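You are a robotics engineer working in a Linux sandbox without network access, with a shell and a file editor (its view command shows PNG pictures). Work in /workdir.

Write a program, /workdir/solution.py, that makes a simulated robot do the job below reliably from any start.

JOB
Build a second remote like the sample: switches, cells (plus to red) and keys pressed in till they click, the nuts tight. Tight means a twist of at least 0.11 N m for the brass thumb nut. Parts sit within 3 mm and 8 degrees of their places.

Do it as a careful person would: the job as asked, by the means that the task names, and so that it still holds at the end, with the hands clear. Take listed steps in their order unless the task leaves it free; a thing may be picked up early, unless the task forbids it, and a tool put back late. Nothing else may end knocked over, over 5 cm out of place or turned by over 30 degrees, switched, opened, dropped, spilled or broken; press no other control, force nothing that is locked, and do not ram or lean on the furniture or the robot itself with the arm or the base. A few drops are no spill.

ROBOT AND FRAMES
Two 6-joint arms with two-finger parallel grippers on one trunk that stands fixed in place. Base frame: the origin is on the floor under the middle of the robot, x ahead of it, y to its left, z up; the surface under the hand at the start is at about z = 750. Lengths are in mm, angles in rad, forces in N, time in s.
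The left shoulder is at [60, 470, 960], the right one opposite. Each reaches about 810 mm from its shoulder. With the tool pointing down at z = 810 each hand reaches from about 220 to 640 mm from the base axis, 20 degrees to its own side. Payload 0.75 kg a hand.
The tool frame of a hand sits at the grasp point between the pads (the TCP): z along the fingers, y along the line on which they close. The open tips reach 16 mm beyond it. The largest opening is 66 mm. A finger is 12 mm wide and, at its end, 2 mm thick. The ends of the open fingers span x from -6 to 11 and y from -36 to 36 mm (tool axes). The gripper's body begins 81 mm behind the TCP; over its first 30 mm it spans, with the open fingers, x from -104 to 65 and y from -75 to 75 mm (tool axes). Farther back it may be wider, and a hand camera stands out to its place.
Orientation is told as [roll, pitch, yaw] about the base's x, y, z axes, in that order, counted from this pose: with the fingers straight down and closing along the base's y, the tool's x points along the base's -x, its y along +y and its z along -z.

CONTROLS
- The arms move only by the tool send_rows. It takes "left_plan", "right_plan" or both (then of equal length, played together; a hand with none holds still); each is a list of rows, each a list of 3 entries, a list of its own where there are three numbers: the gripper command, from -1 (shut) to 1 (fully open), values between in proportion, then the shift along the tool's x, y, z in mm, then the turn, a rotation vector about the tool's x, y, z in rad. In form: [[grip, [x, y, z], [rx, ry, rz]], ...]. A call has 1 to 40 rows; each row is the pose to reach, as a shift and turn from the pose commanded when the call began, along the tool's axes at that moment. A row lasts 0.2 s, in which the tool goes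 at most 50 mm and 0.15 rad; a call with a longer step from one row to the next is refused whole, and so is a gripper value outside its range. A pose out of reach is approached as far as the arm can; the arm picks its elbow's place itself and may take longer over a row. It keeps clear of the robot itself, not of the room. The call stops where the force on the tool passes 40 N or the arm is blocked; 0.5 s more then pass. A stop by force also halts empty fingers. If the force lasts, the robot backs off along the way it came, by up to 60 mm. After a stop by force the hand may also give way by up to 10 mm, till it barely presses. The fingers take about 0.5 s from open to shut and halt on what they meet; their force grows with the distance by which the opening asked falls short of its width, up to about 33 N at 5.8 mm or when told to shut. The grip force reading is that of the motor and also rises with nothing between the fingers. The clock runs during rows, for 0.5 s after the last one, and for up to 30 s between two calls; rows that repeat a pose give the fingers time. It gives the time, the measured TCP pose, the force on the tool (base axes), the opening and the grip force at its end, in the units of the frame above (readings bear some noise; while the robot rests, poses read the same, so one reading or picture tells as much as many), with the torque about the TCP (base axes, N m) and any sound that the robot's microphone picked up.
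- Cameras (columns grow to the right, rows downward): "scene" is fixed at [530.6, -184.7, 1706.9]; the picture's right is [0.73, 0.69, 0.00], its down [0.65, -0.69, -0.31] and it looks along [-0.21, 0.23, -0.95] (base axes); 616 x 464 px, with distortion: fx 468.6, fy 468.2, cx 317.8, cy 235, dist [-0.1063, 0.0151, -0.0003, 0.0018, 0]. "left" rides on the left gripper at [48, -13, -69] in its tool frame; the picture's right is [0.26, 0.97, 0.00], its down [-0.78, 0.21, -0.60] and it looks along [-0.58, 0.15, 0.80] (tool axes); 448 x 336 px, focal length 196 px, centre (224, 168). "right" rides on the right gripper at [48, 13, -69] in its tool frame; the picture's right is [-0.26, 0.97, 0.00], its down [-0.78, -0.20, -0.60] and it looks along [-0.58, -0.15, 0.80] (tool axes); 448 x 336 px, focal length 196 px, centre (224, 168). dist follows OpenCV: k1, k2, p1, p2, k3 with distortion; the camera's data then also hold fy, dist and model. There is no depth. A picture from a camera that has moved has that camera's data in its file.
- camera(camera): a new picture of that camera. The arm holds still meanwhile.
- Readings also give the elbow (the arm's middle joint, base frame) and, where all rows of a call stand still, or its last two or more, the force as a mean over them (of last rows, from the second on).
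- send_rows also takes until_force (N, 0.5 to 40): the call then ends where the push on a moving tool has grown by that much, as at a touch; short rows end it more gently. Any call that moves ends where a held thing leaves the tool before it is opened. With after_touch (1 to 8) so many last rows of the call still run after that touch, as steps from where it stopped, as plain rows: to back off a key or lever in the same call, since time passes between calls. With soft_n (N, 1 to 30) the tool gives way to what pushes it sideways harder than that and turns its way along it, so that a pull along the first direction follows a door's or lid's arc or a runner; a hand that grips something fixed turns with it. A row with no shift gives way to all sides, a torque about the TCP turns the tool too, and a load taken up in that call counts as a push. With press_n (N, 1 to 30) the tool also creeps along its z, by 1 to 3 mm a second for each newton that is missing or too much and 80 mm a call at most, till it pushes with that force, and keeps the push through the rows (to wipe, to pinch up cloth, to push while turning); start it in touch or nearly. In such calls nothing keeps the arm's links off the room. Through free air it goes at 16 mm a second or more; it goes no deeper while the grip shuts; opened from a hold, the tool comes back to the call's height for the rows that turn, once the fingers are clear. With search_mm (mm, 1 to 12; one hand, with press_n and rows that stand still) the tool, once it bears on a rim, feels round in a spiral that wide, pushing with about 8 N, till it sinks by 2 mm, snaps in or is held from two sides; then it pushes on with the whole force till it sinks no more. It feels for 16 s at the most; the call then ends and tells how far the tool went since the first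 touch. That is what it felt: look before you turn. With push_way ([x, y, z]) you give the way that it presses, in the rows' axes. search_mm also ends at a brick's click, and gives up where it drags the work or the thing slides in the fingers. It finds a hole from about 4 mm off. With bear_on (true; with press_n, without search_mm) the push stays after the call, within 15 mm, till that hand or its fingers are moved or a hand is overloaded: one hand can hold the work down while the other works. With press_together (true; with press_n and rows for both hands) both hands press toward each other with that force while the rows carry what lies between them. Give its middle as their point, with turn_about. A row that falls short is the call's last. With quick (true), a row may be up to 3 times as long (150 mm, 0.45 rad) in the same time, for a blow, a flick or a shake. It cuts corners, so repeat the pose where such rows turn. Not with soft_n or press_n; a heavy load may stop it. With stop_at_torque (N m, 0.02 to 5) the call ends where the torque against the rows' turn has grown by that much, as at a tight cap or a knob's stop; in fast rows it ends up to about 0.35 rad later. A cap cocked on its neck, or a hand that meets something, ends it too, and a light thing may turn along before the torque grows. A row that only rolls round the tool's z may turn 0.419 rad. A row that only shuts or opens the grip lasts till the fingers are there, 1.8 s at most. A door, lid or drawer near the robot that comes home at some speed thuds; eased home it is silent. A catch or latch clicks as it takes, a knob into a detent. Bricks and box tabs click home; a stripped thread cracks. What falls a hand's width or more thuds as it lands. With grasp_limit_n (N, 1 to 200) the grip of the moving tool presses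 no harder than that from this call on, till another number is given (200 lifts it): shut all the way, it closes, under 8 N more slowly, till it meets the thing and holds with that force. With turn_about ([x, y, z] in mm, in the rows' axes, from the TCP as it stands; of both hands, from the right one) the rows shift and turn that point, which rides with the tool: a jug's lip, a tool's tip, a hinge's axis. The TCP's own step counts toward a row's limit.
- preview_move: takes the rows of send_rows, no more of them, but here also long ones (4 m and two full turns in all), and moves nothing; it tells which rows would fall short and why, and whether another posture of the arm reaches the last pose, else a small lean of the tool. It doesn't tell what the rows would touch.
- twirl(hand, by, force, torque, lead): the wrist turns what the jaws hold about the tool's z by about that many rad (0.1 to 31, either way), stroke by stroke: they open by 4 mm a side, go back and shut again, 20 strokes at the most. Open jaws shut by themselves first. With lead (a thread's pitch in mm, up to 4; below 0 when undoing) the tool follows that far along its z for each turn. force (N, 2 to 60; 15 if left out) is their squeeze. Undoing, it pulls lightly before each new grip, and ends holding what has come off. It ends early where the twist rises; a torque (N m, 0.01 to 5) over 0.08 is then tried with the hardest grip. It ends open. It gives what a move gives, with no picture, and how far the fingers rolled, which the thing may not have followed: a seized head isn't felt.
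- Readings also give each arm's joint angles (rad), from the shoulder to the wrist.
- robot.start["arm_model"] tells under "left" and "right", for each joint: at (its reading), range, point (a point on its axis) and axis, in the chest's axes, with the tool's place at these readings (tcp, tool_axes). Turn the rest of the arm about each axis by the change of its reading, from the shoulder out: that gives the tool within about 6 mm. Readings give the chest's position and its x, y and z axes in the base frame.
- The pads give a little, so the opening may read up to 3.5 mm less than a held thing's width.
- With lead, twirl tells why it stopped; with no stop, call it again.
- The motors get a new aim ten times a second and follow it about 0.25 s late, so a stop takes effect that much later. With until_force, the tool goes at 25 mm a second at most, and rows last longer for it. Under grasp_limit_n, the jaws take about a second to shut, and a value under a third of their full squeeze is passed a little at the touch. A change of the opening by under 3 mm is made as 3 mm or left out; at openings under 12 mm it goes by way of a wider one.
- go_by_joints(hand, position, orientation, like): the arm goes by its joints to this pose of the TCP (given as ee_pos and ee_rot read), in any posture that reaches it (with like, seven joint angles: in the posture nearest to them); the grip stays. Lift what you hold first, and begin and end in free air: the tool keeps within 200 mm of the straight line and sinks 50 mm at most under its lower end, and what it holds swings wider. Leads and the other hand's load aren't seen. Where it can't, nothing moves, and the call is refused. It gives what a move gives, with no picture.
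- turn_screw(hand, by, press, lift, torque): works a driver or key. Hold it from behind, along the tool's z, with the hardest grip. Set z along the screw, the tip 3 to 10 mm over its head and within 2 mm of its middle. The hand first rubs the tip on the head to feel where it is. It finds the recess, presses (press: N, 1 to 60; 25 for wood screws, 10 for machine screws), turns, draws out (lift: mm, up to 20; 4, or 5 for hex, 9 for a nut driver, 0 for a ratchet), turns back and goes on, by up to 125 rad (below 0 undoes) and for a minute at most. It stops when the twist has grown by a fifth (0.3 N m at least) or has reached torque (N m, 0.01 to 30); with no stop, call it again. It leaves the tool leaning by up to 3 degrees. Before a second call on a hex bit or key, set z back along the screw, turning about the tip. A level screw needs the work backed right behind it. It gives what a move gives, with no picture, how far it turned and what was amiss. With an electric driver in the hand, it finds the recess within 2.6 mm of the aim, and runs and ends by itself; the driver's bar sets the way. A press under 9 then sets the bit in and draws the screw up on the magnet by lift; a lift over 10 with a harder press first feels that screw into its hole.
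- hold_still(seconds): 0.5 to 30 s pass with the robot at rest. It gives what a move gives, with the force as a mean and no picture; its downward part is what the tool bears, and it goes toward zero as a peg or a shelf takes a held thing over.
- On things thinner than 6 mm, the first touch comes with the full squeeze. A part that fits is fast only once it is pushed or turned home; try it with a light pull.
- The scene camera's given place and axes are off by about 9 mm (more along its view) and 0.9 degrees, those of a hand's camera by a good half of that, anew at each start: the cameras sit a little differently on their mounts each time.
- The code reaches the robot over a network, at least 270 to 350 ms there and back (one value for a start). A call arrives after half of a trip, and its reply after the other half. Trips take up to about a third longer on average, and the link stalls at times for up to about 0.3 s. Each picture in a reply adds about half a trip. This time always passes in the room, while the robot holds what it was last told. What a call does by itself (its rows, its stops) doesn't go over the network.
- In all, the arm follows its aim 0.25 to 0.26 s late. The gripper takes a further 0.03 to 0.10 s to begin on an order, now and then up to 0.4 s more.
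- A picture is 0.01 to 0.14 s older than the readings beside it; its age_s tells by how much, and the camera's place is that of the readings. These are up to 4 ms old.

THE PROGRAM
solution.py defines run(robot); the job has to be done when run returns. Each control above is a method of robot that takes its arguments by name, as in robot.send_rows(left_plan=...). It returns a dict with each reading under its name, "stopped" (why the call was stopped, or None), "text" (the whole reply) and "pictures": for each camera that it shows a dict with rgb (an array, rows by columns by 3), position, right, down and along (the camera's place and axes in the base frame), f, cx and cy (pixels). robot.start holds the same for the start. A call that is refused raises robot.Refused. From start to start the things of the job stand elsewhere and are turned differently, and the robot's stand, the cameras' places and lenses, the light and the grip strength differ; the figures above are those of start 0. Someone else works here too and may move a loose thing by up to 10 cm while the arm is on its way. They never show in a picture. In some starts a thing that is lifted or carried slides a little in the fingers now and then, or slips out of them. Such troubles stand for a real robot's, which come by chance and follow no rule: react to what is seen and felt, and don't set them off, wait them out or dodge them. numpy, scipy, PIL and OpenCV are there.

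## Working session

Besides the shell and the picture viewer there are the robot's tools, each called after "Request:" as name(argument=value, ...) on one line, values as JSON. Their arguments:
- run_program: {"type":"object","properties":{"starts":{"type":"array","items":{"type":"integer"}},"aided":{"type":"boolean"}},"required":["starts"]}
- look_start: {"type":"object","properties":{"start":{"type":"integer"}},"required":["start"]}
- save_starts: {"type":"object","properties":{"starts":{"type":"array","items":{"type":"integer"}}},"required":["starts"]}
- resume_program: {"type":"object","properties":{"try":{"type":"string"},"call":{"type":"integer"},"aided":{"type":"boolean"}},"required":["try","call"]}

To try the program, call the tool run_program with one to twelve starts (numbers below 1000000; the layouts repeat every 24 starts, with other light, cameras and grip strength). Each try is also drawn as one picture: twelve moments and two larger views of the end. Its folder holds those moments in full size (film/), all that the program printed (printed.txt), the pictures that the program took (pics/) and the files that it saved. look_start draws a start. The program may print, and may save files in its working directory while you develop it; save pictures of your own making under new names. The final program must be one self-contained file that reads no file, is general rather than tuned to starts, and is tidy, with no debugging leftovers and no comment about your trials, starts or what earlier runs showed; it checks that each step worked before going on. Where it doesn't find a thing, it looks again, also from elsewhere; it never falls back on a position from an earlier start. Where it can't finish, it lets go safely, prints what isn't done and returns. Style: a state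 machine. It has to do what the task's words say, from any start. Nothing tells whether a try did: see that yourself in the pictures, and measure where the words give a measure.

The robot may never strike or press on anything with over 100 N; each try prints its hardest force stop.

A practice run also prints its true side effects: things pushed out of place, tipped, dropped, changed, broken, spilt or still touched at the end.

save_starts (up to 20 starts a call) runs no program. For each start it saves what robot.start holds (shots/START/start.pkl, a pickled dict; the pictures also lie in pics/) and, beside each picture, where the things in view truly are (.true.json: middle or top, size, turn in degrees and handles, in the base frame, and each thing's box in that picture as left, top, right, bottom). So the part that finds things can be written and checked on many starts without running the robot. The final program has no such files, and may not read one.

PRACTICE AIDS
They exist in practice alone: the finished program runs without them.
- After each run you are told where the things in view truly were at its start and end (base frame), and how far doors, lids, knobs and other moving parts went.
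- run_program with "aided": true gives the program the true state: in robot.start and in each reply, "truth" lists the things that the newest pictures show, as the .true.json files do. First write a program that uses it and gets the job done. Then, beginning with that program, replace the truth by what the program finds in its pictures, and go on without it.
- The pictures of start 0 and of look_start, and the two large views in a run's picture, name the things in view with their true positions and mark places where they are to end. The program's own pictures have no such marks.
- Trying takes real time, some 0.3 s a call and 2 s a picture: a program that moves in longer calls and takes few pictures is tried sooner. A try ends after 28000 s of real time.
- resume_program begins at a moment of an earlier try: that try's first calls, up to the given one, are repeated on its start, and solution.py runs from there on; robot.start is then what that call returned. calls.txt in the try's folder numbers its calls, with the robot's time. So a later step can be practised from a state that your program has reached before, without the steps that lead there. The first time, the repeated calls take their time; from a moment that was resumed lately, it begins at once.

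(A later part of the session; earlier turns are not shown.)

```bash
cd /workdir; cat src/40_board.py src/75_bench.py
```

```text
# ---------------------------------------------------------------------------- the board and the case

BOARD = np.array([105.5, 420.])                 # half the board's width and length
SHEET = np.array([104.2, 418.7])                # the same for the light sheet on it
TABLE = -9.                                     # the table's top
GRID_X = -83.8 + 19.72 * np.arange(10)
GRID_Y = np.array([-397.9, -378.3, -358.8, -338.7, -319.1, -298.5, -278.7, -259.1, -238.9, -219.4, -199.6,
                   -179.0, -159.4, -139.3, -119.8, -100.1, -79.4, -59.7, -40.0, -20.1, -.4, 20.3, 40.0, 59.5,
                   79.6, 99.3, 119.8, 139.8, 159.4, 179.4, 198.9, 218.6, 239.5, 259.2, 278.9, 298.6, 318.3,
                   339.3, 358.9, 378.3, 398.2])


def with_normals(*groups):
    return (np.vstack([points for points, _ in groups]),
            np.vstack([np.tile(normal, (len(points), 1)) for points, normal in groups]))


GRID_POINTS, GRID_NORMALS = with_normals((box(GRID_X, np.arange(-395, 400, 10), [0]), X),
                                         (box(np.arange(-90, 100, 10), GRID_Y, [0]), Y))
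RIM_POINTS, RIM_NORMALS = with_normals(
    *[(box([side * SHEET[0]], np.linspace(-416, 416, 140), [0]), side * X) for side in (-1, 1)],
    *[(box(np.linspace(-102, 102, 52), [side * SHEET[1]], [0]), side * Y) for side in (-1, 1)])

# The case, in its own frame: the cell holders lie on its -x side, with their red ends toward -y.
CASE_BASE = box((-55, 55), (-91.9, 91.9), (3.4, 8))
CASE_LABELS = [(box((-45, -33), (y - 2, y + 2), [23.3]), colour)
               for y, colour in [(62.6, "blue"), (5.25, "red"), (-5.25, "blue"), (-62.6, "red")]]
CASE_WALLS = [box((x - 1.85, x + 1.85), (y - 23, y + 23), (12.8, 15.4)) for x in (-48, -30) for y in (-34, 34)]
HOLDER_X, HOLDER_Y = -39., (34., -34.)
PLATE_X, POST_Y = 16., (77., -77.)
SOCKET_X, SOCKET_Y = (32.75, -.75), (51., 17., -17., -51.)
CASE_FLOOR, SOCKET_RIM, POST_TOP, STUD_TOP = 9.5, 15.4, 28.5, 44.5


def push_doubt(shift):
    return np.diag([shift, shift, shift / 100]) ** 2


class Case:
    """Where a case stands, and the covariance of its x, y and turn."""

    def __init__(self, pose):
        self.pose, self.first_pose, self.doubt = pose, pose, np.zeros((3, 3))
        self.lost = False                       # whether a picture has shown that it stands there no more
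        self.solids = [CASE_BASE]               # its pale green pieces; the plate joins them
        self.unsettle(1)

    def unsettle(self, shift):
        """Allows for its having been pushed about that far."""
        self.doubt = self.doubt + push_doubt(shift)

    def lies_under(self, place, margin):
        return (np.abs(carry(inverse(self.pose), [place])[0, :2]) < CASE_BASE.max(0)[:2] + margin).all()

    def swing(self, pivot, turn):
        """Allows for its having been turned about a place, by about that angle."""
        step = turn * np.r_[np.cross(Z, self.pose[:3, 3] - pivot)[:2], 1]
        self.pose, self.doubt = level_stepped(self.pose, step), self.doubt + np.outer(step, step)


def hues(colours):
    """For white-balanced colours: red less green and green less blue, as shares of the brightest."""
    return -np.diff(colours, axis=-1) / (colours.max(-1, keepdims=True) + .02)


def is_colour(colours, name):
    known = {"grey": (0, 0), "wood": (.08, .17), "pale green": (-.14, .2), "orange": (.3, .17), "brass": (.27, .52),
             "blue": (-.16, -.47), "red": (.6, .03), "green": (-.48, .38)}
    nearest = np.linalg.norm(hues(colours)[..., None, :] - np.array(list(known.values())), axis=-1).argmin(-1)
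    dark = (colours.max(-1) < .55) & (nearest <= 2) | (colours.max(-1) < .25)
    return dark if name == "black" else (nearest == list(known).index(name)) & ~dark


def colour_share(views, points, colour):
    """How much of what the views show at these points has this colour."""
    shown = [view.sample(view.rgb / view.white, pixels)[view.shows(pixels)]
             for view in views for pixels in [view.project(points)]]
    return is_colour(np.vstack(shown), colour).mean() if sum(map(len, shown)) else 0.


def label_share(views, case, farthest=330):
    """How much of a case's labels the views show in their colours; not a number if they cannot tell."""
    shown = []
    for view, (label, colour) in itertools.product(views, CASE_LABELS):
        points = carry(case, label.mean(0) + box((-4, 4), (-1, 0, 1), [0]))
        way, pixels = view.position - points[0], view.project(points)
        if np.linalg.norm(way) < min(farthest, 1.8 * way[2]):
            matches, colours = view.sample(view.layer(colour), pixels) > .3, view.sample(view.rgb, pixels) / view.white
            hidden = is_colour(colours, "orange") | is_colour(colours, "brass") | is_colour(colours, "black")
            shown += list(matches[view.shows(pixels) & (matches | ~hidden)])
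    return np.mean(shown) if len(shown) >= 12 else np.nan


def oblong_pattern(half, cell):
    """Weights that favour a filled oblong with nothing like it round about."""
    inner = np.full(np.int32(half * 2 / cell) - 8, .15, np.float32)
    return np.pad(np.pad(inner, 4, constant_values=1), 4, constant_values=-1.3)


def locate_board(picture):
    """The board's middle and turn in the base frame, from the scene camera."""
    view = View(picture, picture_pose(picture))
    red, green, blue = np.moveaxis(view.rgb + 10, -1, 0)
    pale = np.clip(blue / np.percentile(blue, 97), 0, 1) * np.clip(blue / red, 0, 1) ** 2
    cell, height, best = 4., 750 - TABLE, (-np.inf, None)
    across, along = np.meshgrid(np.arange(-450, 450, cell), np.arange(-900, 900, cell), indexing="ij")
    pattern = oblong_pattern(BOARD, cell)
    for turn in np.radians(np.arange(-20, 21)):
        board = frame([400, 120, height], spin(turn * Z))
        pixels = view.project(carry(board, np.stack([across, along, 0 * along], -1)))
        level = (view.sample(pale, pixels) - .45) * view.shows(pixels)
        _, score, _, (column, row) = cv2.minMaxLoc(cv2.filter2D(np.clip(level, -.2, .2), -1, pattern))
        if score > best[0]:
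            middle = carry(board, [[across[row, column], along[row, column], 0]])[0]
            best = score, np.r_[middle, turn]
    if best[0] < 250:
        raise Setback("the scene camera does not show the board")
    return best[1]


def balance(view):
    """Takes the board's colour in this picture for white."""
    pixels = view.project(GRID_POINTS)
    colours = view.sample(view.rgb, pixels[view.shows(pixels)])
    colours = colours[(colours[:, 2] > .8 * colours[:, :2].max(1)) & (colours[:, 2] > 70)]
    if len(colours) > 20:
        view.white = np.median(colours[colours[:, 2] >= np.percentile(colours[:, 2], 40)], 0)
        view.layers.clear()
    return len(colours) > 20


def board_marks(view, pivot, doubt):
    """Rows of slopes, offset and weight for the grid lines and the rim that a picture shows."""
    rows = []
    for points, outward, is_grid in ((GRID_POINTS, GRID_NORMALS, True), (RIM_POINTS, RIM_NORMALS, False)):
        seen = view.shows(view.project(points)) & ((points - view.position) @ view.pose[:3, 2] > 30)
        points, outward = points[seen], outward[seen]
        pixels, normals, scale = view.normals(points, np.cross(outward, Z), outward)
        slopes = -view.slopes(points, normals, pivot)
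        reach = np.clip(3 * np.sqrt((slopes @ doubt * slopes).sum(1)), 2, 60)
        use = (scale > .45) & (reach < 9 * scale) if is_grid else scale > .25
        if not use.any():
            continue
        points, pixels, normals, slopes, reach = (a[use] for a in (points, pixels, normals, slopes, reach))
        length = 3 * np.linalg.norm(view.project(points + np.cross(outward[use], Z)) - pixels, axis=1)
        at = view.profiles("shade" if is_grid else "light", pixels, normals, int(reach.max() + 1), length)
        if is_grid:
            dip = (at(-5) + at(5)) / 2 - at(0)
            response = dip / .02 * (np.abs(at(-5) - at(5)) < .05) * (at(0) > -.7) * (dip < .15)
        else:
            tint = view.profiles("yellow", pixels, normals, int(reach.max() + 1), length)(-7)
            response = (at(-2) - at(2)) / .35 * (at(-7) > .75) * (at(7) < .65 * at(-7)) * (np.abs(tint) < .12)
        offsets, heights = view.peaks(response, pixels, normals, reach)
        rows.append(np.c_[slopes, offsets, np.minimum(heights, 1.5) * (.5 if is_grid else .25)][heights > .3])
    return np.vstack(rows + [np.zeros((0, 8))])


def case_marks(view, case, solids, pivot, margin):
    """The same for the case's outline, labels and holder walls, with the slopes for its own step."""
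    rows = []
    pieces = [(solid, "pale green", 3.) for solid in solids] + [(*label, 1.5) for label in CASE_LABELS]
    for piece, layer, spacing in pieces + [(wall, "not green", 4.) for wall in CASE_WALLS]:
        corners = carry(case, piece)
        if ((corners - view.position) @ view.pose[:3, 2]).min() < 15:
            continue
        points, normals = view.outline(corners, spacing)
        pixels = view.project(points)
        use = view.shows(pixels) & (np.linalg.norm(points - view.position, axis=1) < 320)
        for other in solids:
            if layer == "pale green" and other is not piece:
                use &= view.sample(np.uint8(hull_mask(view.project(carry(case, other)), view.free.shape)), pixels) == 0
        points, pixels, normals = points[use], pixels[use], normals[use]
        reach = np.clip(margin * view.focal[0] / ((points - view.position) @ view.pose[:3, 2]), 2, 36)
        at = view.profiles(layer, pixels, normals, int(reach.max(initial=0) + 1))
        offsets, heights = view.peaks(at(-2) - at(2), pixels, normals, reach)
        rows.append(np.c_[-view.slopes(points, normals, pivot), view.slopes(points, normals, case[:3, 3])[:, [0, 1, 5]],
                          offsets, .5 * np.minimum(heights, .6)][heights > .2])
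    return np.vstack(rows + [np.zeros((0, 11))])


def place_camera(view, mount, tool, doubt, case, first, push=0.):
    """Fits the tool's pose, and the case's place with it, to a picture; the case may have had a push.

    Returns the step from the expected tool pose and that of the case (x, y, turn) as one
    vector, its covariance, and how many marks agree on the board and on the case.
    """
    prior = block_diag(doubt, case.doubt + push_doubt(push) if case else np.eye(3))
    total, covariance, agreeing = np.r_[first, 0, 0, 0], prior, (0, 0)
    for _ in range(8):
        pose = stepped(tool, total[:6])
        view.pose = pose @ mount
        rows = np.insert(board_marks(view, pose[:3, 3], covariance[:6, :6]), [6] * 3, 0, 1)
        if case:
            margin = 2 * np.sqrt(np.diag(covariance)[[0, 1, 6, 7]].sum())
            stand = level_stepped(case.pose, total[6:])
            rows = np.vstack([rows, case_marks(view, stand, case.solids, pose[:3, 3], margin)])
        if len(rows) < 12:
            break
        widest = max(1.5 * np.percentile(np.abs(rows[:, 9]), 85), 1.)
        step, fitted = robust_solve(rows[:, :9], rows[:, 9], rows[:, 10], prior, -total,
                                    np.geomspace(widest, max(.4, widest / 8), 6))
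        total = total + step
        fits, on_case = np.abs(rows[:, 9] - rows[:, :9] @ step) < .6, rows[:, 6:9].any(1)
        agreeing = (fits & ~on_case).sum(), (fits & on_case).sum()
        settled = np.abs(rows[:, :9] @ step).max() < .4
        covariance = 4 * fitted + (0 if settled else .12) * covariance
        if settled:
            break
    return total, np.linalg.inv(np.linalg.inv(covariance) + np.linalg.inv(prior)), agreeing


def level_stepped(pose, step):
    return stepped(pose, np.r_[step[:2], 0, 0, 0, step[2]])


# ---------------------------------------------------------------------------- what stands on the bench

def place_at(x, y, z, turn=0.):
    return frame([x, y, z], spin(turn * Z))


SWITCH_SEATS = [place_at(x, y, CASE_FLOOR + 8) for y in SOCKET_Y for x in SOCKET_X]
CELL_SEATS = [place_at(HOLDER_X, y + .9, CASE_FLOOR + 7.6, -np.pi / 2) for y in HOLDER_Y]
PLATE_SEAT = place_at(PLATE_X, 0, POST_TOP + 2.5, np.pi / 2)
KEY_SEATS = [place_at(PLATE_X, y, POST_TOP + 9) for y in SOCKET_Y]
NUT_SEATS = [place_at(PLATE_X, y, POST_TOP + 12.3) for y in POST_Y]
POSTS = np.array([place_at(PLATE_X, y, POST_TOP - 7) for y in POST_Y])
CASE_PIECES = ([box((-55, 55), (-92, 92), [CASE_FLOOR])] + CASE_WALLS
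               + [box((x - 16, x + 16), (y - 7, y + 7), [SOCKET_RIM]) for x in SOCKET_X for y in SOCKET_Y]
               + [corners * [1.8, 1, 1] - [.8 * HOLDER_X, 0, 0] for corners, _ in CASE_LABELS]
               + [drum(radius, 0, top) + [PLATE_X, y, 0] for y in POST_Y for radius, top in ((6.5, POST_TOP), (4, STUD_TOP))])
SAMPLE_PIECES = [box((-57, 57), (-94, 94), [26]), box((-14, 46), (-90, 90), [50])]
# What a part lies on or between at first, in its own frame.
RESTS = {PLATE: [box((x - 5, x + 5), (-35, 35), [-2.5]) for x in (-33, 33)],
         CELL: [box((-16, 16), (y - 2, y + 2), [-3.1]) for y in (-9.2, 9.2)]}
BENCH_SPOTS = box(np.linspace(-135, 140, 12), np.linspace(-445, 420, 36), [0])


class Part:
    def __init__(self, shape, colour, pose):
        self.shape, self.colour, self.pose = shape, colour, pose
        self.layer = LAYERS[colour]
        self.seat = None                        # its pose in the case, once it is fitted
        self.setbacks = self.misses = 0
        self.doubt = 0.                         # above 0 while it may be a mere shadow
        self.polarity = 0.                      # for a cell: how clearly its plus end is known to lie toward +x

    @property
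    def place(self):
        return self.pose[:3, 3]

    @property
    def corners(self):
        return carry(self.pose, self.shape.corners)

    @property
    def at_brink(self):
        """Whether it lies off the board toward the table's edge, and is still worth a try."""
        return self.place[0] < -BOARD[0] and not self.doubt and self.setbacks < 2

    def orient(self, views):
        """Turns a cell's pose the right way round; its ends can be told apart only off the case."""
        pose = levelled(self.pose, self.pose[:3, 0])
        evidence = self.polarity + plus_evidence(views, pose) * (pose[2, 3] < CASE_FLOOR)
        self.pose, self.polarity = levelled(pose, np.copysign(1, evidence) * pose[:3, 0]), min(abs(evidence), 1.5)

    def likeness(self, views):
        return mean_likeness(self.shape, self.layer, views, self.pose[None])[0]


def spots_round(place):
    """The spots to which a part may have rolled or been moved."""
    spots = np.r_[place[:2], 0] + box(*[np.arange(-125, 126, 25)] * 2, [0])
    return spots[(np.linalg.norm(spots[:, :2] - place[:2], axis=1) < 130) & (spots[:, 0] > BENCH_SPOTS[:, 0].min())]


def plain_background(view, case):
    """The pixels in which the clear plate lies before the board or before a switch, not before the case."""
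    plain = ~hull_mask(view.project(carry(case, CASE_BASE * 1.03)), view.free.shape)
    for seat in SWITCH_SEATS:
        plain |= hull_mask(view.project(carry(case @ seat, box((-13, 13), (-4, 4), (0, 7.5)))), view.free.shape)
    return plain


class Mosaic:
    """The bench from straight above, pieced together from views; it keeps track of what is accounted for."""
    CELL, LOW, HIGH = 2., np.array([-150, -560]), np.array([220, 560])

    def __init__(self, views, ground):
        cells = np.moveaxis(np.mgrid[self.LOW[0]:self.HIGH[0]:self.CELL, self.LOW[1]:self.HIGH[1]:self.CELL], 0, -1)
        self.points = np.dstack([cells, blurred(np.float32(ground(np.dstack([cells, cells[..., 0]]))), 4) + 6])
        at_end = np.abs(np.abs(cells[..., 1]) - BOARD[1]) < 14
        stack = []
        for view in views:
            pixels = view.project(self.points)
            seen = view.shows(pixels) & (np.linalg.norm(self.points - view.position, axis=-1) < 290)
            seen = cv2.erode(np.uint8(seen), np.ones((5, 5))) > 0
            across, along = np.abs(np.gradient(blurred(view.sample(view.layer("shade"), pixels), .5)))
            edges = np.minimum(np.where(at_end, across * (np.abs(cells[..., 0]) < BOARD[0] - 10), along), .16) * seen
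            spots = cv2.dilate(np.clip(np.maximum(view.layer("rivet"), view.layer("button")), 0, 1), np.ones((11, 11)))
            detail = blurred(np.float32(edges), 2.6) / .07 + view.sample(spots, pixels)
            layers = np.dstack([view.sample(view.rgb / view.white, pixels), detail])
            stack.append(np.float16(np.where(seen[..., None], layers, 99)))
            view.layers.clear()
        stack = np.sort(stack, 0)
        count = (stack[..., :1] < 99).sum(0, keepdims=True)
        middle = sum(np.take_along_axis(stack, index // 2, 0)[0] for index in (np.maximum(count - 1, 0), count)) / 2
        self.seen = count[0, ..., 0] > 0
        self.colours, self.detail = np.float32(middle[..., :3]), np.float32(middle[..., 3])
        self.open = np.uint8(self.seen)

    def close(self, corners, margin):
        """Takes the ground under a convex piece for accounted for."""
        hull = cv2.convexHull(np.int32((corners[:, :2] - self.LOW) / self.CELL + .5)[:, ::-1].copy())
        cv2.fillConvexPoly(self.open, hull, 0)
        cv2.polylines(self.open, [hull], True, 0, int(2 * margin / self.CELL + 1))

    def mask(self, colour):
        return np.float32(is_colour(self.colours, colour) & (self.open > 0))

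    def oblong(self, half):
        """The pose of the best pale green oblong of this size, or None."""
        pattern = oblong_pattern(np.array(half), self.CELL)
        size = int(np.hypot(*pattern.shape)) | 1
        evidence = self.mask("pale green") + .6 * sum(self.mask(colour) for colour in KEY_COLOURS[:3] + ("orange",))
        best = .3 * pattern[pattern > 0].sum(), None
        for turn in range(0, 180, 2):
            warp = cv2.getRotationMatrix2D((np.array(pattern.shape[::-1]) - 1) / 2, turn, 1)
            warp[:, 2] += (size - np.array(pattern.shape[::-1])) / 2
            turned = cv2.warpAffine(pattern, warp, (size, size))
            _, score, _, (column, row) = cv2.minMaxLoc(cv2.filter2D(evidence, -1, turned, borderType=cv2.BORDER_CONSTANT))
            if score > best[0]:
                best = score, place_at(*self.points[row, column, :2], 0, np.radians(turn))
        return best[1]

    def blob(self, colour, handicap):
        """The middle of the best patch of this colour, or None."""
        evidence = self.mask(colour)
        if colour == "black":
            evidence *= np.minimum(self.detail + terrain(self.points) / -TABLE * .5, 1.5) / 1.2
        _, height, _, (column, row) = cv2.minMaxLoc(blurred(evidence, 3) * self.open * (1 - handicap))
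        return self.points[row, column] if height > .3 else None


def fit_case(views, pose):
    """Fits a case to the views, either way round; None if its labels do not show."""
    fits = []
    for turn in (0, np.pi):
        fitted = pose @ place_at(0, 0, 0, turn)
        for margin in (6, 4, 2, 2):
            rows = np.vstack([case_marks(view, fitted, [CASE_BASE], fitted[:3, 3], margin) for view in views])[:, 6:]
            step, _ = robust_solve(rows[:, :3], rows[:, 3], rows[:, 4], np.diag([25, 25, .01]), np.zeros(3), (3, 2, 1))
            fitted = level_stepped(fitted, step)
        fits.append(fitted)
    return next((Case(pose) for pose in fits if label_share(views, pose) > .6), None)


def key_order(views, case):
    """The colours of the keys on a case, and how well they show."""
    tops = [carry(case.pose @ seat, box(np.arange(-18, 19, 4), (-3, 0, 3), [6])) for seat in KEY_SEATS]
    shares = [{colour: colour_share(views_of(views, top.mean(0), 10) or views, top, colour) for colour in KEY_COLOURS}
              for top in tops]
    return max(((order, np.mean([share[colour] for share, colour in zip(shares, order)]))
                for order in itertools.permutations(KEY_COLOURS)), key=lambda fit: fit[1])


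class Bench:
    """What is known of the case, the sample and the parts."""

    def __init__(self):
        self.case = self.sample = self.order = None
        self.parts, self.clutter = [], []
        self.haunts = []                        # where parts that are missing were last seen
        self.leniency = 0.                      # how much less of a likeness will do, while a part stays missing

    def lose(self, part):
        if part in self.parts:
            self.parts.remove(part)
            self.haunts += [] if part.doubt else [part.place]

    def knows(self, place, but=None):
        return any(np.linalg.norm(place - part.place) < 8 for part in self.parts if part is not but)

    def remoteness(self, points):
        """A handicap for what lies well off the board, among things that are no part of the job."""
        off_board = (np.abs(points[..., :2] - [10, 0]) - BOARD - 30).max(-1)
        off_haunts = [np.maximum(np.linalg.norm((points - haunt)[..., :2], axis=-1) - 100, 7) for haunt in self.haunts]
        return np.clip(np.min([off_board] + off_haunts, 0) / 50, 0, .45)

    def pieces(self):
        """The pieces of the case and of what is fitted to it."""
        fitted = [part for part in self.parts if part.seat is not None]
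        for part in fitted:
            part.pose = self.case.pose @ part.seat
        return [carry(self.case.pose, piece) for piece in CASE_PIECES if self.case] + [part.corners for part in fitted]

    def relief(self, without=None):
        if not (self.case and self.sample):
            return Relief([box((-150, 150), (-460, 460), [62])])
        loose = [part for part in self.parts if part.seat is None]
        return Relief(self.pieces() + self.surroundings(without), [part.place for part in loose])

    def surroundings(self, without=None):
        """The pieces of all that stands round the case."""
        return (self.clutter + [carry(self.sample.pose, piece) for piece in SAMPLE_PIECES]
                + [part.corners for part in self.parts if part.seat is None and part is not without and not part.doubt])

    def stands(self):
        """The poses on the board to which the case can be drawn without meeting anything, and how far off they are."""
        shifts = box(np.arange(-48, 49, 4), np.arange(-72, 73, 4), [0])
        base = carry(self.case.pose, box(np.linspace(-55, 55, 12), np.linspace(-92, 92, 20), [0]))
        relief = Relief(self.surroundings())
        blocked = [(np.abs(relief.gaps(base + share * shifts[:, None], 4)) > .5).sum(1) for share in (0, .5, 1)]
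        shifts = shifts[np.maximum(blocked[1], blocked[2]) <= blocked[0]]
        return shifted(self.case.pose, shifts), np.linalg.norm(shifts, axis=1)

    def match(self, shape, colour, views, place, span):
        """The part of this kind that best fits the views near a place, and its likeness."""
        ground = Relief(self.pieces()).under if self.case.lies_under(place, 5) else terrain
        pose, score = match(shape, LAYERS[colour], views, place, span, ground)
        if shape is PLATE:                      # it goes on the way round that it lies
            pose = pose @ frame(axes=spin(np.pi * Z * (pose[:3, 0] @ self.case.pose[:3, 1] < 0)))
            pose = pose @ frame(axes=spin(np.pi * X * (pose[2, 2] < 0)))
        return Part(shape, colour, pose), score

    def find_cases(self, views):
        """Finds the case and the sample anew, unless the views agree with where they were."""
        known = [case for case in (self.case, self.sample)
                 if case and not case.lost and not label_share(views, case.pose) < .55]
        mosaic = Mosaic(views, terrain)
        for case in known:
            mosaic.close(carry(case.pose, CASE_BASE), 2)
        for _ in range(4):
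            if len(known) == 2 or (pose := mosaic.oblong(CASE_BASE.max(0)[:2])) is None:
                break
            mosaic.close(carry(pose, CASE_BASE), 2)
            if found := fit_case(views, pose):
                order, share = key_order(views, found)
                if self.case in known or (self.sample not in known and share > .4):
                    self.sample, self.order = found, self.order or order
                else:
                    found.solids = self.case.solids if self.case else found.solids
                    self.case = found
                known.append(found)
        if self.case not in known or self.sample not in known:
            raise Setback("the case and the sample are not both in sight")

    def take_stock(self, views, kinds, at_work):
        """Finds the case, the sample and the loose parts of these kinds (shape, colour) that the views show."""
        self.find_cases(views)
        mosaic = Mosaic(views, Relief(self.pieces()).under)
        mosaic.close(carry(self.sample.pose, CASE_BASE), 12)
        for part in list(self.parts):
            near = views_of(views, part.place, 15)
            if part.seat is None and part is not at_work and len(near) > 1 and (part.doubt or part.likeness(near) < .3):
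                self.lose(part)
            else:
                mosaic.close(part.corners, 4)
        loose = [(part.shape, part.colour) for part in self.parts if part.seat is None and not part.doubt]
        missing = Counter(kinds) - Counter(loose)
        for colour in sorted({colour for _, colour in missing}, key=lambda colour: (colour == "black", colour)):
            finds = sorted(self.candidates(views, mosaic, colour, {shape for shape, of in kinds if of == colour}),
                           key=lambda find: -find[1])
            for part, score in finds:
                if missing[part.shape, colour] > 0 and score > .45 - self.leniency:
                    part.doubt = max(.7 - score, 0) * (colour == "black")
                    missing[part.shape, colour] -= not part.doubt
                    if part.shape is CELL:
                        part.pose = levelled(part.pose, part.pose[:3, 0])
                    self.parts.append(part)
                    self.clutter += [carry(laid_flat(part.shape, part.pose), rest) for rest in RESTS.get(part.shape, [])]
        if not +missing:
            self.haunts = []

    def candidates(self, views, mosaic, colour, shapes):
        if colour == "pale green":
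            opened = mosaic.open.copy()
            mosaic.close(carry(self.case.pose, CASE_BASE), 2)
            pose, mosaic.open = mosaic.oblong(PLATE.corners.max(0)[:2]), opened
            if pose is not None and (near := views_of(views, pose[:3, 3], 60)):
                yield self.match(PLATE, colour, near, pose[:3, 3], 3)
            return
        handicap = self.remoteness(mosaic.points)
        for _ in range(14):
            if (place := mosaic.blob(colour, handicap)) is None:
                return
            mosaic.close(place + drum(5, 0, 0), 3)
            if near := views_of(views, place, 15):
                part, score = max((self.match(shape, colour, near, place, min(shape.radius / 2, 12)) for shape in shapes),
                                  key=lambda find: find[1])
                score -= self.remoteness(part.place)
                if score > .45 - self.leniency and not self.knows(part.place):
                    mosaic.close(part.corners, 5)
                    yield part, score
```

```bash
cd /workdir; cat src/80_job.py | head -330
```

```text
# ---------------------------------------------------------------------------- the job

class Fit:
    """How parts of one shape go into the case; the heights count from their seats."""

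    def __init__(self, entry, inside, release=0., tilt=0.):
        self.entry = entry                      # where the part first meets the case
        self.inside = inside                    # below which it has surely found its way in
        self.release = release                  # how far the fingers take it without force
        self.tilt = tilt                        # by how much its +x end is raised on the way in


FITS = {SWITCH: Fit(5.9, 3.2), CELL: Fit(16., 8.3, 4., .12), PLATE: Fit(16., 3.), KEY: Fit(4.8, 2.4), NUT: Fit(11., 7.5, 4.)}
# A cell's way into its holder: the shift toward its plus end, the height, and by how much that end is raised.
CELL_PATH = [(3, 17, .15), (3, 12, .15), (-4, 12, .118), (-8, 7.5, .1), (-8.5, 5, .075)]
KINDS = ([(SWITCH, "black")] * 8 + [(CELL, "orange")] * 2 + [(PLATE, "pale green")]
         + [(KEY, colour) for colour in KEY_COLOURS] + [(NUT, "brass")] * 2)
PITCH = .8                                      # of the studs' thread
STROKE = 2.8                                    # how far the wrist turns to either side
TIGHT = .15                                     # the twist to be felt on a nut after the turn has ended, in N m


def tilted(pose, tilt):
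    """The pose with its +x end raised."""
    return stepped(pose, np.r_[0, 0, 0, tilt * np.cross(pose[:3, 0], Z)])


class Job:
    """A state machine: each state is a method that returns the next state, or None at the end."""
    MOST_SETBACKS, MOST_STEPS = 40, 1500

    def __init__(self, robot):
        self.robot, self.bench = robot, Bench()
        self.chance = np.random.default_rng(0)
        self.hands, self.hand = [Hand(robot, name) for name in ("left", "right")], None
        self.scene = robot.start["pictures"]["scene"]
        self.todo = None                        # the seats yet to be filled, in order: (shape, colour, seat)
        self.spots = None                       # what the next survey has to show, if not the whole bench
        self.part = self.plan = self.seat = None
        self.held = self.origin = None          # the part's pose in the hand, and the one that it was taken from
        self.released = False                   # whether the part has been let go in its seat, and awaits its check
        self.strokes = 0                        # begun on the nut that is on its stud
        self.home = self.stand = None           # the case's pose as it was found, and for the work on the nuts
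        self.views = []
        self.failed, self.setbacks = None, 0

    def run(self):
        state, steps = self.set_up, 0
        while state:
            state, steps = self.step(self.give_up if steps == self.MOST_STEPS else state), steps + 1

    def step(self, state):
        try:
            return state()
        except (Setback, self.robot.Refused) as trouble:
            print(f"Setback in {state.__name__}: {trouble}")
            self.failed, self.setbacks = state.__name__, self.setbacks + 1
            if state in (self.give_up, self.finish):
                return self.report
            return self.recover if self.setbacks < self.MOST_SETBACKS else self.give_up

    # ------------------------------------------------------------------------ shared steps

    def use(self, hand):
        """Makes this the hand at work, with the other one out of its way."""
        if self.hand not in (None, hand):
            self.hand.park(self.bench.relief())
        self.hand = hand
        return hand

    def look(self):
        view = self.hand.look(self.bench.case)
        if self.bench.case.lost:
            raise Setback("the case is not where it was")
        return view

    def look_at_part(self, distance):
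        """Adds a view of the part from another side."""
        part, relief = self.part, self.bench.relief()
        tool = self.hand.vantage(part.place, relief, self.views, distance, part.pose[:3, 0] * (part.shape is CELL))
        self.hand.travel(tool, relief, WIDEST)
        self.views.append(self.look())

    def match_part(self, span):
        """Moves the part to the pose near by that the views show best. Gives by how much that is better."""
        part, views = self.part, self.views[::-1]
        found, score = self.bench.match(part.shape, part.colour, views, part.place, span)
        gain = score - part.likeness(views)
        if gain <= 0 or self.bench.knows(found.place, part):
            return 0
        part.pose = levelled(found.pose, part.pose[:3, 0]) if part.shape is CELL else found.pose
        return gain

    def open_seats(self):
        return [seat for shape, colour, seat in self.todo if (shape, colour) == (self.part.shape, self.part.colour)]

    def make_plan(self):
        part, fit = self.part, FITS[self.part.shape]
        seats = np.array([tilted(self.bench.case.pose @ seat, fit.tilt) for seat in self.open_seats()])
        self.plan = plan_move(part.shape, part.pose, shifted(seats, fit.release * Z), self.hands, self.bench.relief(part))

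    def is_due(self, part):
        return part.shape is self.todo[0][0]

    def best_placed(self, place):
        return min(self.hands, key=lambda hand: hand.stretch(place))

    def survey_round(self, place):
        self.spots = spots_round(place)
        return self.survey

    def hold(self, held):
        """Notes how the part lies in the fingers; None if they are empty."""
        self.held, self.hand.load = held, np.zeros((0, 3))
        if held is not None:
            self.hand.load = carry(held, np.vstack([self.part.shape.corners, self.part.shape.points]))

    def has_slipped(self):
        return self.held is not None and self.hand.opening < self.plan.width - 4

    def regard(self, doubt):
        """Looks how the part lies in the fingers now."""
        part, view = self.part, self.look()
        if self.has_slipped():
            raise Setback(f"the {part.shape.name} has slipped out")
        self.hold(fit_held(part.shape, part.layer, view, self.hand.tool, self.held, doubt))
        part.pose = self.hand.tool @ self.held

    def close_fingers(self, tool, up, width):
        """Comes down round a thing and grips it."""
        hand = self.hand
        hand.move(shifted(tool, 7 * up), 7)
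        hand.settle(shifted(tool, 7 * up), (.8, .8, 2))
        hand.move(tool, 3)
        hand.settle(tool, (1, 1, 1))
        if hand.miss(tool)[:2].max() > 2.5 or hand.tool[2, 3] > tool[2, 3] + 3:
            raise Setback("the fingers do not get down round the part")
        opening = hand.grip
        hand.set_grip(0, 3)
        if not width - 4 < hand.opening < width + 2:
            hand.set_grip(opening, 2)
            raise Setback("the fingers missed the part")

    def let_go(self, play, rise=24):
        """Opens the fingers till they hold nothing, and takes them straight up."""
        hand = self.hand
        hand.relax()
        hand.set_grip(min(self.plan.width + play, WIDEST), 2)
        if hand.squeeze > 3:
            hand.set_grip(min(hand.opening + 4, WIDEST), 2)
        self.hold(None)
        hand.move(shifted(hand.tool, rise * Z), 5)

    def over_seat(self, height):
        """The tool pose that holds the part this high over its seat; after each miss it aims a little elsewhere."""
        count = self.part.misses % 10
        aside = .5 * np.sqrt(count) * np.array([np.cos(2.4 * count), np.sin(2.4 * count),
                                                .7 * np.sin(4.1 * count) / self.part.shape.radius])
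        seat = tilted(level_stepped(self.bench.case.pose @ self.seat, aside), FITS[self.part.shape].tilt)
        return shifted(seat @ inverse(self.held), height * Z)

    def height(self):
        """How high the part in the fingers is over its seat."""
        return (self.hand.tool @ self.held)[2, 3] - self.seat[2, 3]

    def press_till_click(self, forces):
        hand = self.hand
        for force in forces:
            if not hand.clicked and hand.force[2] < 31:
                hand.press(force)
        self.bench.case.unsettle(2)

    def bear_on_nut(self, force):
        """Presses on the nut in the fingers, and holds the case in its place by it."""
        aside = self.stand @ self.seat - self.hand.tool @ self.held
        self.hand.press(force, np.clip(aside[:2, 3], -3, 3))

    def follow_part(self):
        """Notes where the fingers have taken the part, and the case with it."""
        case = self.bench.case
        self.part.pose = self.hand.tool @ self.held
        case.pose = shifted(case.pose, (self.part.pose - case.pose @ self.seat)[:3, 3] * [1, 1, 0])
        case.unsettle(2)

    def elbow_bends(self, cases):
        """For each hand, pose of the case and nut yet to be turned: the elbow's angle over that nut."""
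        places = carry(cases, [seat[:3, 3] + 30 * Z for shape, _, seat in self.todo if shape is NUT])
        return np.array([hand.elbow_bend(places) for hand in self.hands])

    def drag_case(self, goal):
        """Takes the case by its plate, or else by a post, and draws it over the board to a pose."""
        case, relief = self.bench.case, self.bench.relief()
        plates = np.array([part.seat for part in self.bench.parts if part.shape is PLATE and part.seat is not None])
        handles = (GRIPS[PLATE], plates) if len(plates) else (POST_GRIPS, POSTS)
        hand, grip, width = plan_drag(*handles, case.pose, goal, self.hands, relief)
        opening = min(width + handles[0].play, WIDEST)
        self.use(hand).travel(shifted(case.pose @ grip, 28 * Z), relief, opening)
        self.look()
        self.close_fingers(case.pose @ grip, Z, width)
        grip = inverse(case.pose) @ hand.tool
        hand.lower(shifted(hand.tool, Z), shifted(goal @ grip, Z), goal @ grip, pace=3)
        hand.relax()
        moved = step_between(case.pose, hand.tool @ inverse(grip))
        case.pose = level_stepped(case.pose, moved[[0, 1, 5]])
        case.unsettle(3)
        hand.set_grip(opening, 2)
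        hand.move(shifted(hand.tool, 30 * Z), 5)
        self.look()

    # ------------------------------------------------------------------------ the states: finding things

    def set_up(self):
        """Finds the board, and where each hand and its camera truly are."""
        if self.failed:
            for hand in self.hands:
                hand.follow(np.linspace(hand.joints, hand.PARKED, 25))
            self.hand, self.scene = None, self.robot.camera(camera="scene")["pictures"]["scene"]
        board = locate_board(self.scene)
        for hand in self.hands:
            self.use(hand).calibrate(board, self.bench.relief())
        return self.survey

    def survey(self):
        """Takes pictures of the spots in question and finds the things in them."""
        spots = np.vstack([BENCH_SPOTS, *map(spots_round, self.bench.haunts)]) if self.spots is None else self.spots
        self.spots, views = None, []
        relief, worker = self.bench.relief(), self.hand
        plans = survey_plan(self.hands, spots, 3, 185, self.chance)
        for hand in sorted(self.hands, key=lambda hand: hand is not worker):
            tools = list(plans[hand])
            while tools:
                tool = tools.pop(hand.effort(np.array(tools)).argmin())
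                self.use(hand).travel(tool, relief, None if len(hand.load) else WIDEST)
                views.append(hand.look())
        at_work = self.part if self.held is not None or self.released or self.strokes else None
        self.bench.take_stock(views, [(shape, colour) for shape, colour, _ in self.todo] if self.todo else KINDS, at_work)
        if self.todo is None:
            kinds = KINDS[:11] + [(KEY, colour) for colour in self.bench.order] + KINDS[15:]
            seats = SWITCH_SEATS + CELL_SEATS + [PLATE_SEAT] + KEY_SEATS + NUT_SEATS
            self.todo = [(*kind, seat) for kind, seat in zip(kinds, seats)]
        if self.todo and self.todo[0][0] is not NUT:
            self.home = self.bench.case.first_pose
        if not at_work:
            return self.choose
        if self.strokes:
            return self.grip_nut
        self.use(self.plan.hand)
        return self.confirm if self.released else self.set_aside if self.plan.seat is None else self.bring

    def choose(self):
        """Picks the next part: switches, cells, the plate, keys, nuts; but first what might fall off the table."""
        case = self.bench.case.pose
        if not self.todo:
            return self.check_case
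        if self.todo[0][0] is NUT:
            self.stand = case
            if self.elbow_bends(case).max(0).min() < .58:
                return self.draw_case_near
        kinds = [(shape, colour) for shape, colour, _ in self.todo]
        loose = [part for part in self.bench.parts if part.seat is None and (part.shape, part.colour) in kinds
                 and (self.is_due(part) or part.at_brink)]
        loose.sort(key=lambda part: (part.setbacks // 2, part.doubt, not part.at_brink, part.setbacks,
                                     np.linalg.norm(part.place - case[:3, 3])))
        for self.part in loose:
            self.make_plan()
            if self.plan or self.part.doubt:
                self.use(self.plan.hand if self.plan else self.best_placed(self.part.place))
                return self.inspect
        self.part = next(filter(self.is_due, loose), None)
        if self.part:
            return self.make_room
        self.bench.leniency = min(self.bench.leniency + .04, .16)
        raise Setback(f"no {kinds[0][0].name} is in sight")

    def inspect(self):
        """Looks at the part from near by, and from more sides while it is not plain just how it lies."""
        part, self.views = self.part, []
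        self.look_at_part(max(125, 2 * part.shape.radius))
        for distance, enough in ((125, .95), (100, .88), (100, .6 - self.bench.leniency)):
            self.look_at_part(max(distance, 2 * part.shape.radius))
            for span in (6, 16):
                self.match_part(span)
                if part.likeness(self.views) > .95:
                    break
            if part.likeness(self.views) > enough:
                part.doubt = 0.
                if part.shape is CELL:
                    part.orient(self.views)
                self.make_plan()
                return self.take if self.plan and (self.is_due(part) or part.at_brink) else self.choose
        self.bench.lose(part)
        if part.doubt:
            return self.choose
        raise Setback(f"the {part.colour} {part.shape.name} is not where it was")

    def make_room(self):
        """Draws the case toward a hand, if that opens a way to fit the part."""
        case, (stands, distances) = self.bench.case, self.bench.stands()
        pose, seat = case.pose, self.open_seats()[0][:3, 3]
        for hand, caution in itertools.product(self.hands, (.012, .002)):
            case.pose = stand = stands[(hand.stretch(carry(stands, [seat])[:, 0]) + caution * distances ** 2).argmin()]
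            self.make_plan()
            case.pose = pose
            if self.plan:
                self.drag_case(stand)
                return self.choose
        part = self.part
        self.bench.lose(part)
        raise Setback(f"no hand can take and fit the {part.colour} {part.shape.name}")

    # ------------------------------------------------------------------------ the states: moving a part

    def take(self):
        part, plan = self.part, self.plan
        hand, opening = self.use(plan.hand), min(plan.width + plan.play, WIDEST)
        tool = part.pose @ plan.grip
        up = unit(Z - tool[2, 1] * tool[:3, 1])
        hand.travel(shifted(tool, 20 * up), self.bench.relief(), opening)
        self.views.append(view := self.look())
        part.pose = polish(part.shape, part.layer, self.views + [view], part.pose, spread(.7, .02))
        if part.likeness([view]) < .3:
            raise Setback(f"the {part.shape.name} is no longer under the fingers")
        if part.likeness(self.views) < .95 and self.match_part(6) > .06:
            self.make_plan()
            return self.take if self.plan else self.choose
        hand.heard = ""
        self.close_fingers(part.pose @ plan.grip, up, plan.width)
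        self.origin = part.pose
```

```bash
cd /workdir; cat src/80_job.py | tail -n +331; cat src/90_run.py
```

```text
        self.hold(squeezed(inverse(hand.tool) @ part.pose, inverse(plan.grip)))
        if hand.clicked:                        # it lay in a seat, and the fingers have pushed it home
            case = self.bench.case.pose
            self.seat = min(self.open_seats(), key=lambda seat: np.linalg.norm((case @ seat)[:3, 3] - part.place))
            return self.release
        hand.move(shifted(hand.tool, 22 * up), 6)
        if plan.seat is None:
            return self.put_down
        if not self.is_due(part) or part.shape is CELL and part.polarity < .9:
            return self.set_aside
        seat = self.open_seats()[plan.seat]
        self.seat = seat @ nearest_like(part.shape, inverse(self.bench.case.pose @ seat) @ plan.goal)
        if part.shape is PLATE:                 # its edges show best here, over the white board
            self.regard(.7)
        return self.bring

    def set_aside(self):
        """Picks a free spot for the part in the fingers, or else the one that it came from."""
        opening = min(self.plan.width + self.plan.play, WIDEST)
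        goal = plan_rest(self.part.shape, self.held, self.hand, opening, self.bench.relief(self.part))
        self.plan.goal, self.plan.seat = self.origin if goal is None else goal, None
        return self.put_down

    def put_down(self):
        """Puts the part down, to take it anew."""
        part, plan, hand = self.part, self.plan, self.hand
        hand.travel(shifted(plan.goal @ inverse(self.held), 15 * Z), self.bench.relief(part))
        self.regard(.7)
        goal = plan.goal @ inverse(self.held)
        hand.move(shifted(goal, 4 * Z), 6)
        hand.lower(shifted(goal, -.3 * Z))
        part.pose = laid_flat(part.shape, hand.tool @ self.held)
        self.let_go(plan.play)
        return self.inspect

    def bring(self):
        """Brings the part over its seat, high enough to be clear of the case wherever that stands."""
        part, hand = self.part, self.hand
        if part.shape is NUT:                   # with the camera toward the case
            seats = self.seat @ GRIPS[NUT].likes
            tools = self.bench.case.pose @ seats @ inverse(self.held)
            outward = unit(tools[:, :3, 3] - self.bench.case.pose[:3, 3])
            self.seat = seats[(hand.strain(tools) - (tools[:, :3, 0] * outward).sum(1)).argmin()]
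        bottom = carry(self.seat, part.shape.corners)[:, 2].min()
        hand.travel(self.over_seat(STUD_TOP + 9 - bottom), self.bench.relief(part))
        self.regard(.25 if part.shape is PLATE else .7)
        return self.aim

    # ------------------------------------------------------------------------ the states: fitting a part

    def aim(self):
        """Holds the part just over its seat, by what the camera shows of both."""
        part, hand, fit = self.part, self.hand, FITS[self.part.shape]
        seated = self.over_seat(fit.release)
        room = self.bench.relief(part).room(seated, self.plan.width + 2, 0)
        if not hand.reaches(seated) or room < -2 or -seated[2, 2] < STEEPEST_FIT - .05:
            raise Setback(f"the {part.shape.name} has slid too far in the fingers")
        hand.move(self.over_seat(fit.entry + 3.5), 6)
        self.regard(.25 if part.shape is PLATE else .5)
        if part.shape is CELL:
            return self.tilt_in
        hand.settle(self.over_seat(fit.entry + 2.5), (.4, .4, 1.5))
        return self.insert

    def tilt_in(self):
        """Sets the cell's minus end in first, and holds it against its wall while the plus end sinks."""
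        hand, seat = self.hand, self.bench.case.pose @ self.seat
        above, against, *onward = (shifted(tilted(seat, tilt), shift * seat[:3, 0] + height * Z) @ inverse(self.held)
                                   for shift, height, tilt in CELL_PATH)
        hand.move(above)
        hand.settle(above, (.7, 1, 1.5))
        hand.move(against, 2)
        hand.settle(against, (.7, 1, .7))
        hand.lower(*onward, pace=1.2)
        if self.height() > FITS[CELL].inside:
            hand.lower(shifted(hand.tool, (5 - self.height()) * Z))
        self.follow_part()
        if self.height() > FITS[CELL].inside:
            raise Setback("the cell does not go in")
        return self.release

    def insert(self):
        """Lowers the part, and lifts it again if it stands on the rim."""
        part, hand, fit = self.part, self.hand, FITS[self.part.shape]
        hand.lower(self.over_seat(fit.entry - 4.3))
        if self.height() < fit.entry - 2.2 and not hand.clicked:
            hand.lower(shifted(hand.tool, (fit.release - self.height() - .5) * Z))
        self.bench.case.unsettle(1.5)
        if hand.clicked or self.height() < fit.inside:
            return self.press if part.shape in (SWITCH, KEY) else self.release
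        hand.relax()
        if hand.clicked:
            return self.release
        part.misses += 1
        hand.move(shifted(hand.tool, (fit.entry + 4 - self.height()) * Z), 3)
        if part.misses % 7 == 0:
            raise Setback(f"the {part.shape.name} does not go in")
        return self.aim

    def press(self):
        """Presses the part home in the fingers."""
        self.press_till_click((8, 13, 18, 22))
        return self.release

    def release(self):
        part, hand = self.part, self.hand
        part.pose = hand.tool @ self.held
        self.let_go(TIGHT_PLAY)
        if part.shape is NUT:
            self.strokes = 1
            return self.grip_nut
        self.released = True
        return self.confirm

    def confirm(self):
        return self.check_plate if self.part.shape is PLATE else self.record if self.hand.clicked else self.poke

    def poke(self):
        """Presses the part home with the finger tips; one that stays too high is taken anew."""
        hand, part = self.hand, self.part
        self.look()
        seat = self.bench.case.pose @ self.seat
        top = seat[2, 3] + (6 if part.shape is KEY else part.shape.corners[:, 2].max())
        turns, leans = box((-np.pi / 2, np.pi / 2), np.arange(-.4, .41, .1), [0]).T[:2]
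        axes = tool_axes(np.arctan2(seat[1, 0], seat[0, 0]) + turns, leans)
        tools = frame(np.r_[seat[:2, 3], top] - axes @ TIP, axes)
        tool = tools[(.3 * hand.effort(tools) + hand.strain(tools) + 3 * np.abs(leans)).argmin()]
        hand.travel(shifted(tool, 14 * Z), self.bench.relief(), 13)
        self.look()
        hand.move(shifted(tool, 6 * Z), 4)
        hand.settle(shifted(tool, 6 * Z), (.7, .7, 2))
        hand.lower(tool)
        self.press_till_click((8, 14, 20))
        if hand.tool[2, 3] < tool[2, 3] + 4:
            self.press_till_click((25, 29))
        hand.relax()
        hand.move(shifted(hand.tool, 24 * Z), 5)
        if not hand.clicked:
            raise Setback(f"the {part.shape.name} does not click in")
        return self.record

    def check_plate(self):
        """Looks how the plate lies on its posts, since the keys have to follow its slots."""
        part, case, self.views = self.part, self.bench.case, []
        part.pose, case.solids = case.pose @ self.seat, [CASE_BASE, carry(self.seat, PLATE.corners)]
        for _ in range(2):
            self.look_at_part(140)
        part.pose = case.pose @ self.seat
        if part.likeness(self.views) < .25:
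            case.solids = [CASE_BASE]
            raise Setback("the plate does not lie on its posts")
        for view in self.views:
            view.free &= plain_background(view, case.pose)
        seat = inverse(case.pose) @ polish(PLATE, part.layer, self.views, part.pose, level_doubt(.8, .01))
        self.todo = [(shape, colour, seat @ inverse(self.seat) @ goal if shape is KEY else goal)
                     for shape, colour, goal in self.todo]
        self.seat, case.solids = seat, [CASE_BASE, carry(seat, PLATE.corners)]
        return self.record

    def turn_nut(self):
        """Turns the nut by one stroke of the wrist, in small steps once it is near the plate."""
        hand = self.hand
        free = (self.height() - 1.6) * 2 * np.pi / PITCH
        self.bear_on_nut(6)
        twists = [0]
        while (left := STROKE + hand.side * hand.joints[5]) > .05:
            turn = min(left, np.clip(free, .11, 1.2))
            hand.roll(turn, .145)
            free -= turn
            twists.append(hand.twist)
            if max(twists[-1] - .04, np.mean(twists[-2:])) > .11:
                return self.tighten
        return self.swing_back

    def tighten(self):
        """Bears down on the nut, so that the case holds against the twist, and feels whether it is tight."""
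        self.bear_on_nut(10)
        twists = []
        while len(twists) < 3 or len(twists) < 10 and np.mean(twists[-3:]) < TIGHT + .04:
            self.hand.roll(.03, .145)
            twists.append(self.hand.twist)
        if max(np.mean(twists[-3:]), np.mean(twists[-5:])) < TIGHT:
            return self.turn_nut
        self.follow_part()
        self.bench.case.swing(self.part.place, -.05)
        self.let_go(TIGHT_PLAY)
        return self.record

    def swing_back(self):
        """Lets go of the nut and turns the wrist back over it."""
        self.follow_part()
        self.let_go(TIGHT_PLAY, 8)
        self.hand.roll(self.hand.side * self.hand.joints[5] - STROKE, .4)
        self.strokes += 1
        return self.grip_nut if self.strokes < 20 else self.give_up

    def grip_nut(self):
        """Takes the nut on its stud with the tool along the stud and the wrist turned back."""
        part, place = self.part, (self.bench.case.pose @ self.seat)[:3, 3]
        hand = self.use(self.best_placed(place))
        if hand.elbow_bend(place + 30 * Z) < .5:
            return self.draw_case_near
        above = hand.upright(place + 32 * Z, STROKE)
        if (np.abs(step_between(hand.tool, above)) > [6, 6, 15, .2, .2, .2]).any():
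            hand.travel(above, self.bench.relief(), self.plan.width + TIGHT_PLAY)
        view = self.look()
        guess = frame(np.r_[(self.bench.case.pose @ self.seat)[:2, 3], part.place[2]])
        part.pose = polish(NUT, part.layer, [view], guess, spread([.4, .4, 2], .003), (4, 3, 2))
        self.close_fingers(hand.upright(part.place + 18 * Z, STROKE), Z, self.plan.width)
        self.hold(inverse(hand.tool) @ part.pose)
        return self.turn_nut

    def draw_case_near(self):
        """Draws the case to where a hand can point straight down at each stud."""
        stands, distances = self.bench.stands()
        lack = np.maximum(.68 - self.elbow_bends(stands).max(0).min(-1), 0)
        self.stand = stands[(1000 * lack + distances).argmin()]
        self.drag_case(self.stand)
        return self.grip_nut if self.strokes else self.choose

    def check_case(self):
        """Looks at the finished remote, and draws it back to its place if it is off that."""
        case = self.bench.case
        self.hand.travel(self.hand.vantage(case.pose[:3, 3], self.bench.relief(), distance=170), self.bench.relief(), WIDEST)
        self.look()
        off = step_between(case.pose, self.home)
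        if np.linalg.norm(off[:2]) > 25 or abs(off[5]) > .25:
            self.drag_case(self.home)
        return self.finish

    def record(self):
        """Notes that the part is in its seat."""
        self.part.seat, self.released, self.strokes, self.bench.leniency = self.seat, False, 0, 0.
        self.todo = [(shape, colour, seat) for shape, colour, seat in self.todo
                     if shape is not self.part.shape or np.linalg.norm(seat[:3, 3] - self.seat[:3, 3]) > 8]
        return self.choose

    # ------------------------------------------------------------------------ the states: trouble and the end

    def recover(self):
        """Takes the hand up after a setback, and picks the way to go on."""
        hand, part = self.hand, self.part
        if self.failed == "set_up" or self.todo is None:
            return self.set_up if self.failed == "set_up" else self.survey
        if part:
            part.setbacks += 1
        slipped = self.has_slipped()
        if self.failed in ("insert", "press") and self.held is not None and not slipped:
            if self.height() < FITS[part.shape].inside:
                return self.release
        if hand.grip == 0 and (slipped or self.strokes or self.held is None):
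            hand.relax()
            hand.set_grip(min(hand.opening + TIGHT_PLAY, WIDEST), 2)
            self.hold(None)
        if hand.tool[2, 3] < 80:
            hand.relax()
            hand.move(shifted(hand.tool, 22 * Z), 5)
        if self.bench.case.lost or not part or self.failed == "survey":
            return self.survey
        if self.strokes:
            return self.grip_nut
        if slipped:
            part.pose = hand.tool
            self.bench.lose(part)
            return self.survey_round(part.place)
        if self.held is not None:
            return self.set_aside
        if self.released:
            self.released = False
            return self.record if hand.clicked else self.inspect
        return self.survey_round(part.place)

    def give_up(self):
        """Puts down what the hand holds."""
        if self.held is not None:
            if not self.strokes and not self.has_slipped():
                self.set_aside()()
            else:
                self.let_go(TIGHT_PLAY)
        return self.finish

    def finish(self):
        if self.hand and self.hand.calibration:
            self.hand.park(self.bench.relief())
        return self.report

    def report(self):
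        left = Counter(f"{colour} {shape.name}" for shape, colour, *_ in (KINDS if self.todo is None else self.todo))
        print("Not fitted: " + ", ".join(f"{count} x {name}" for name, count in left.items()) if left
              else "The remote is built.")


def run(robot):
    Job(robot).run()
```

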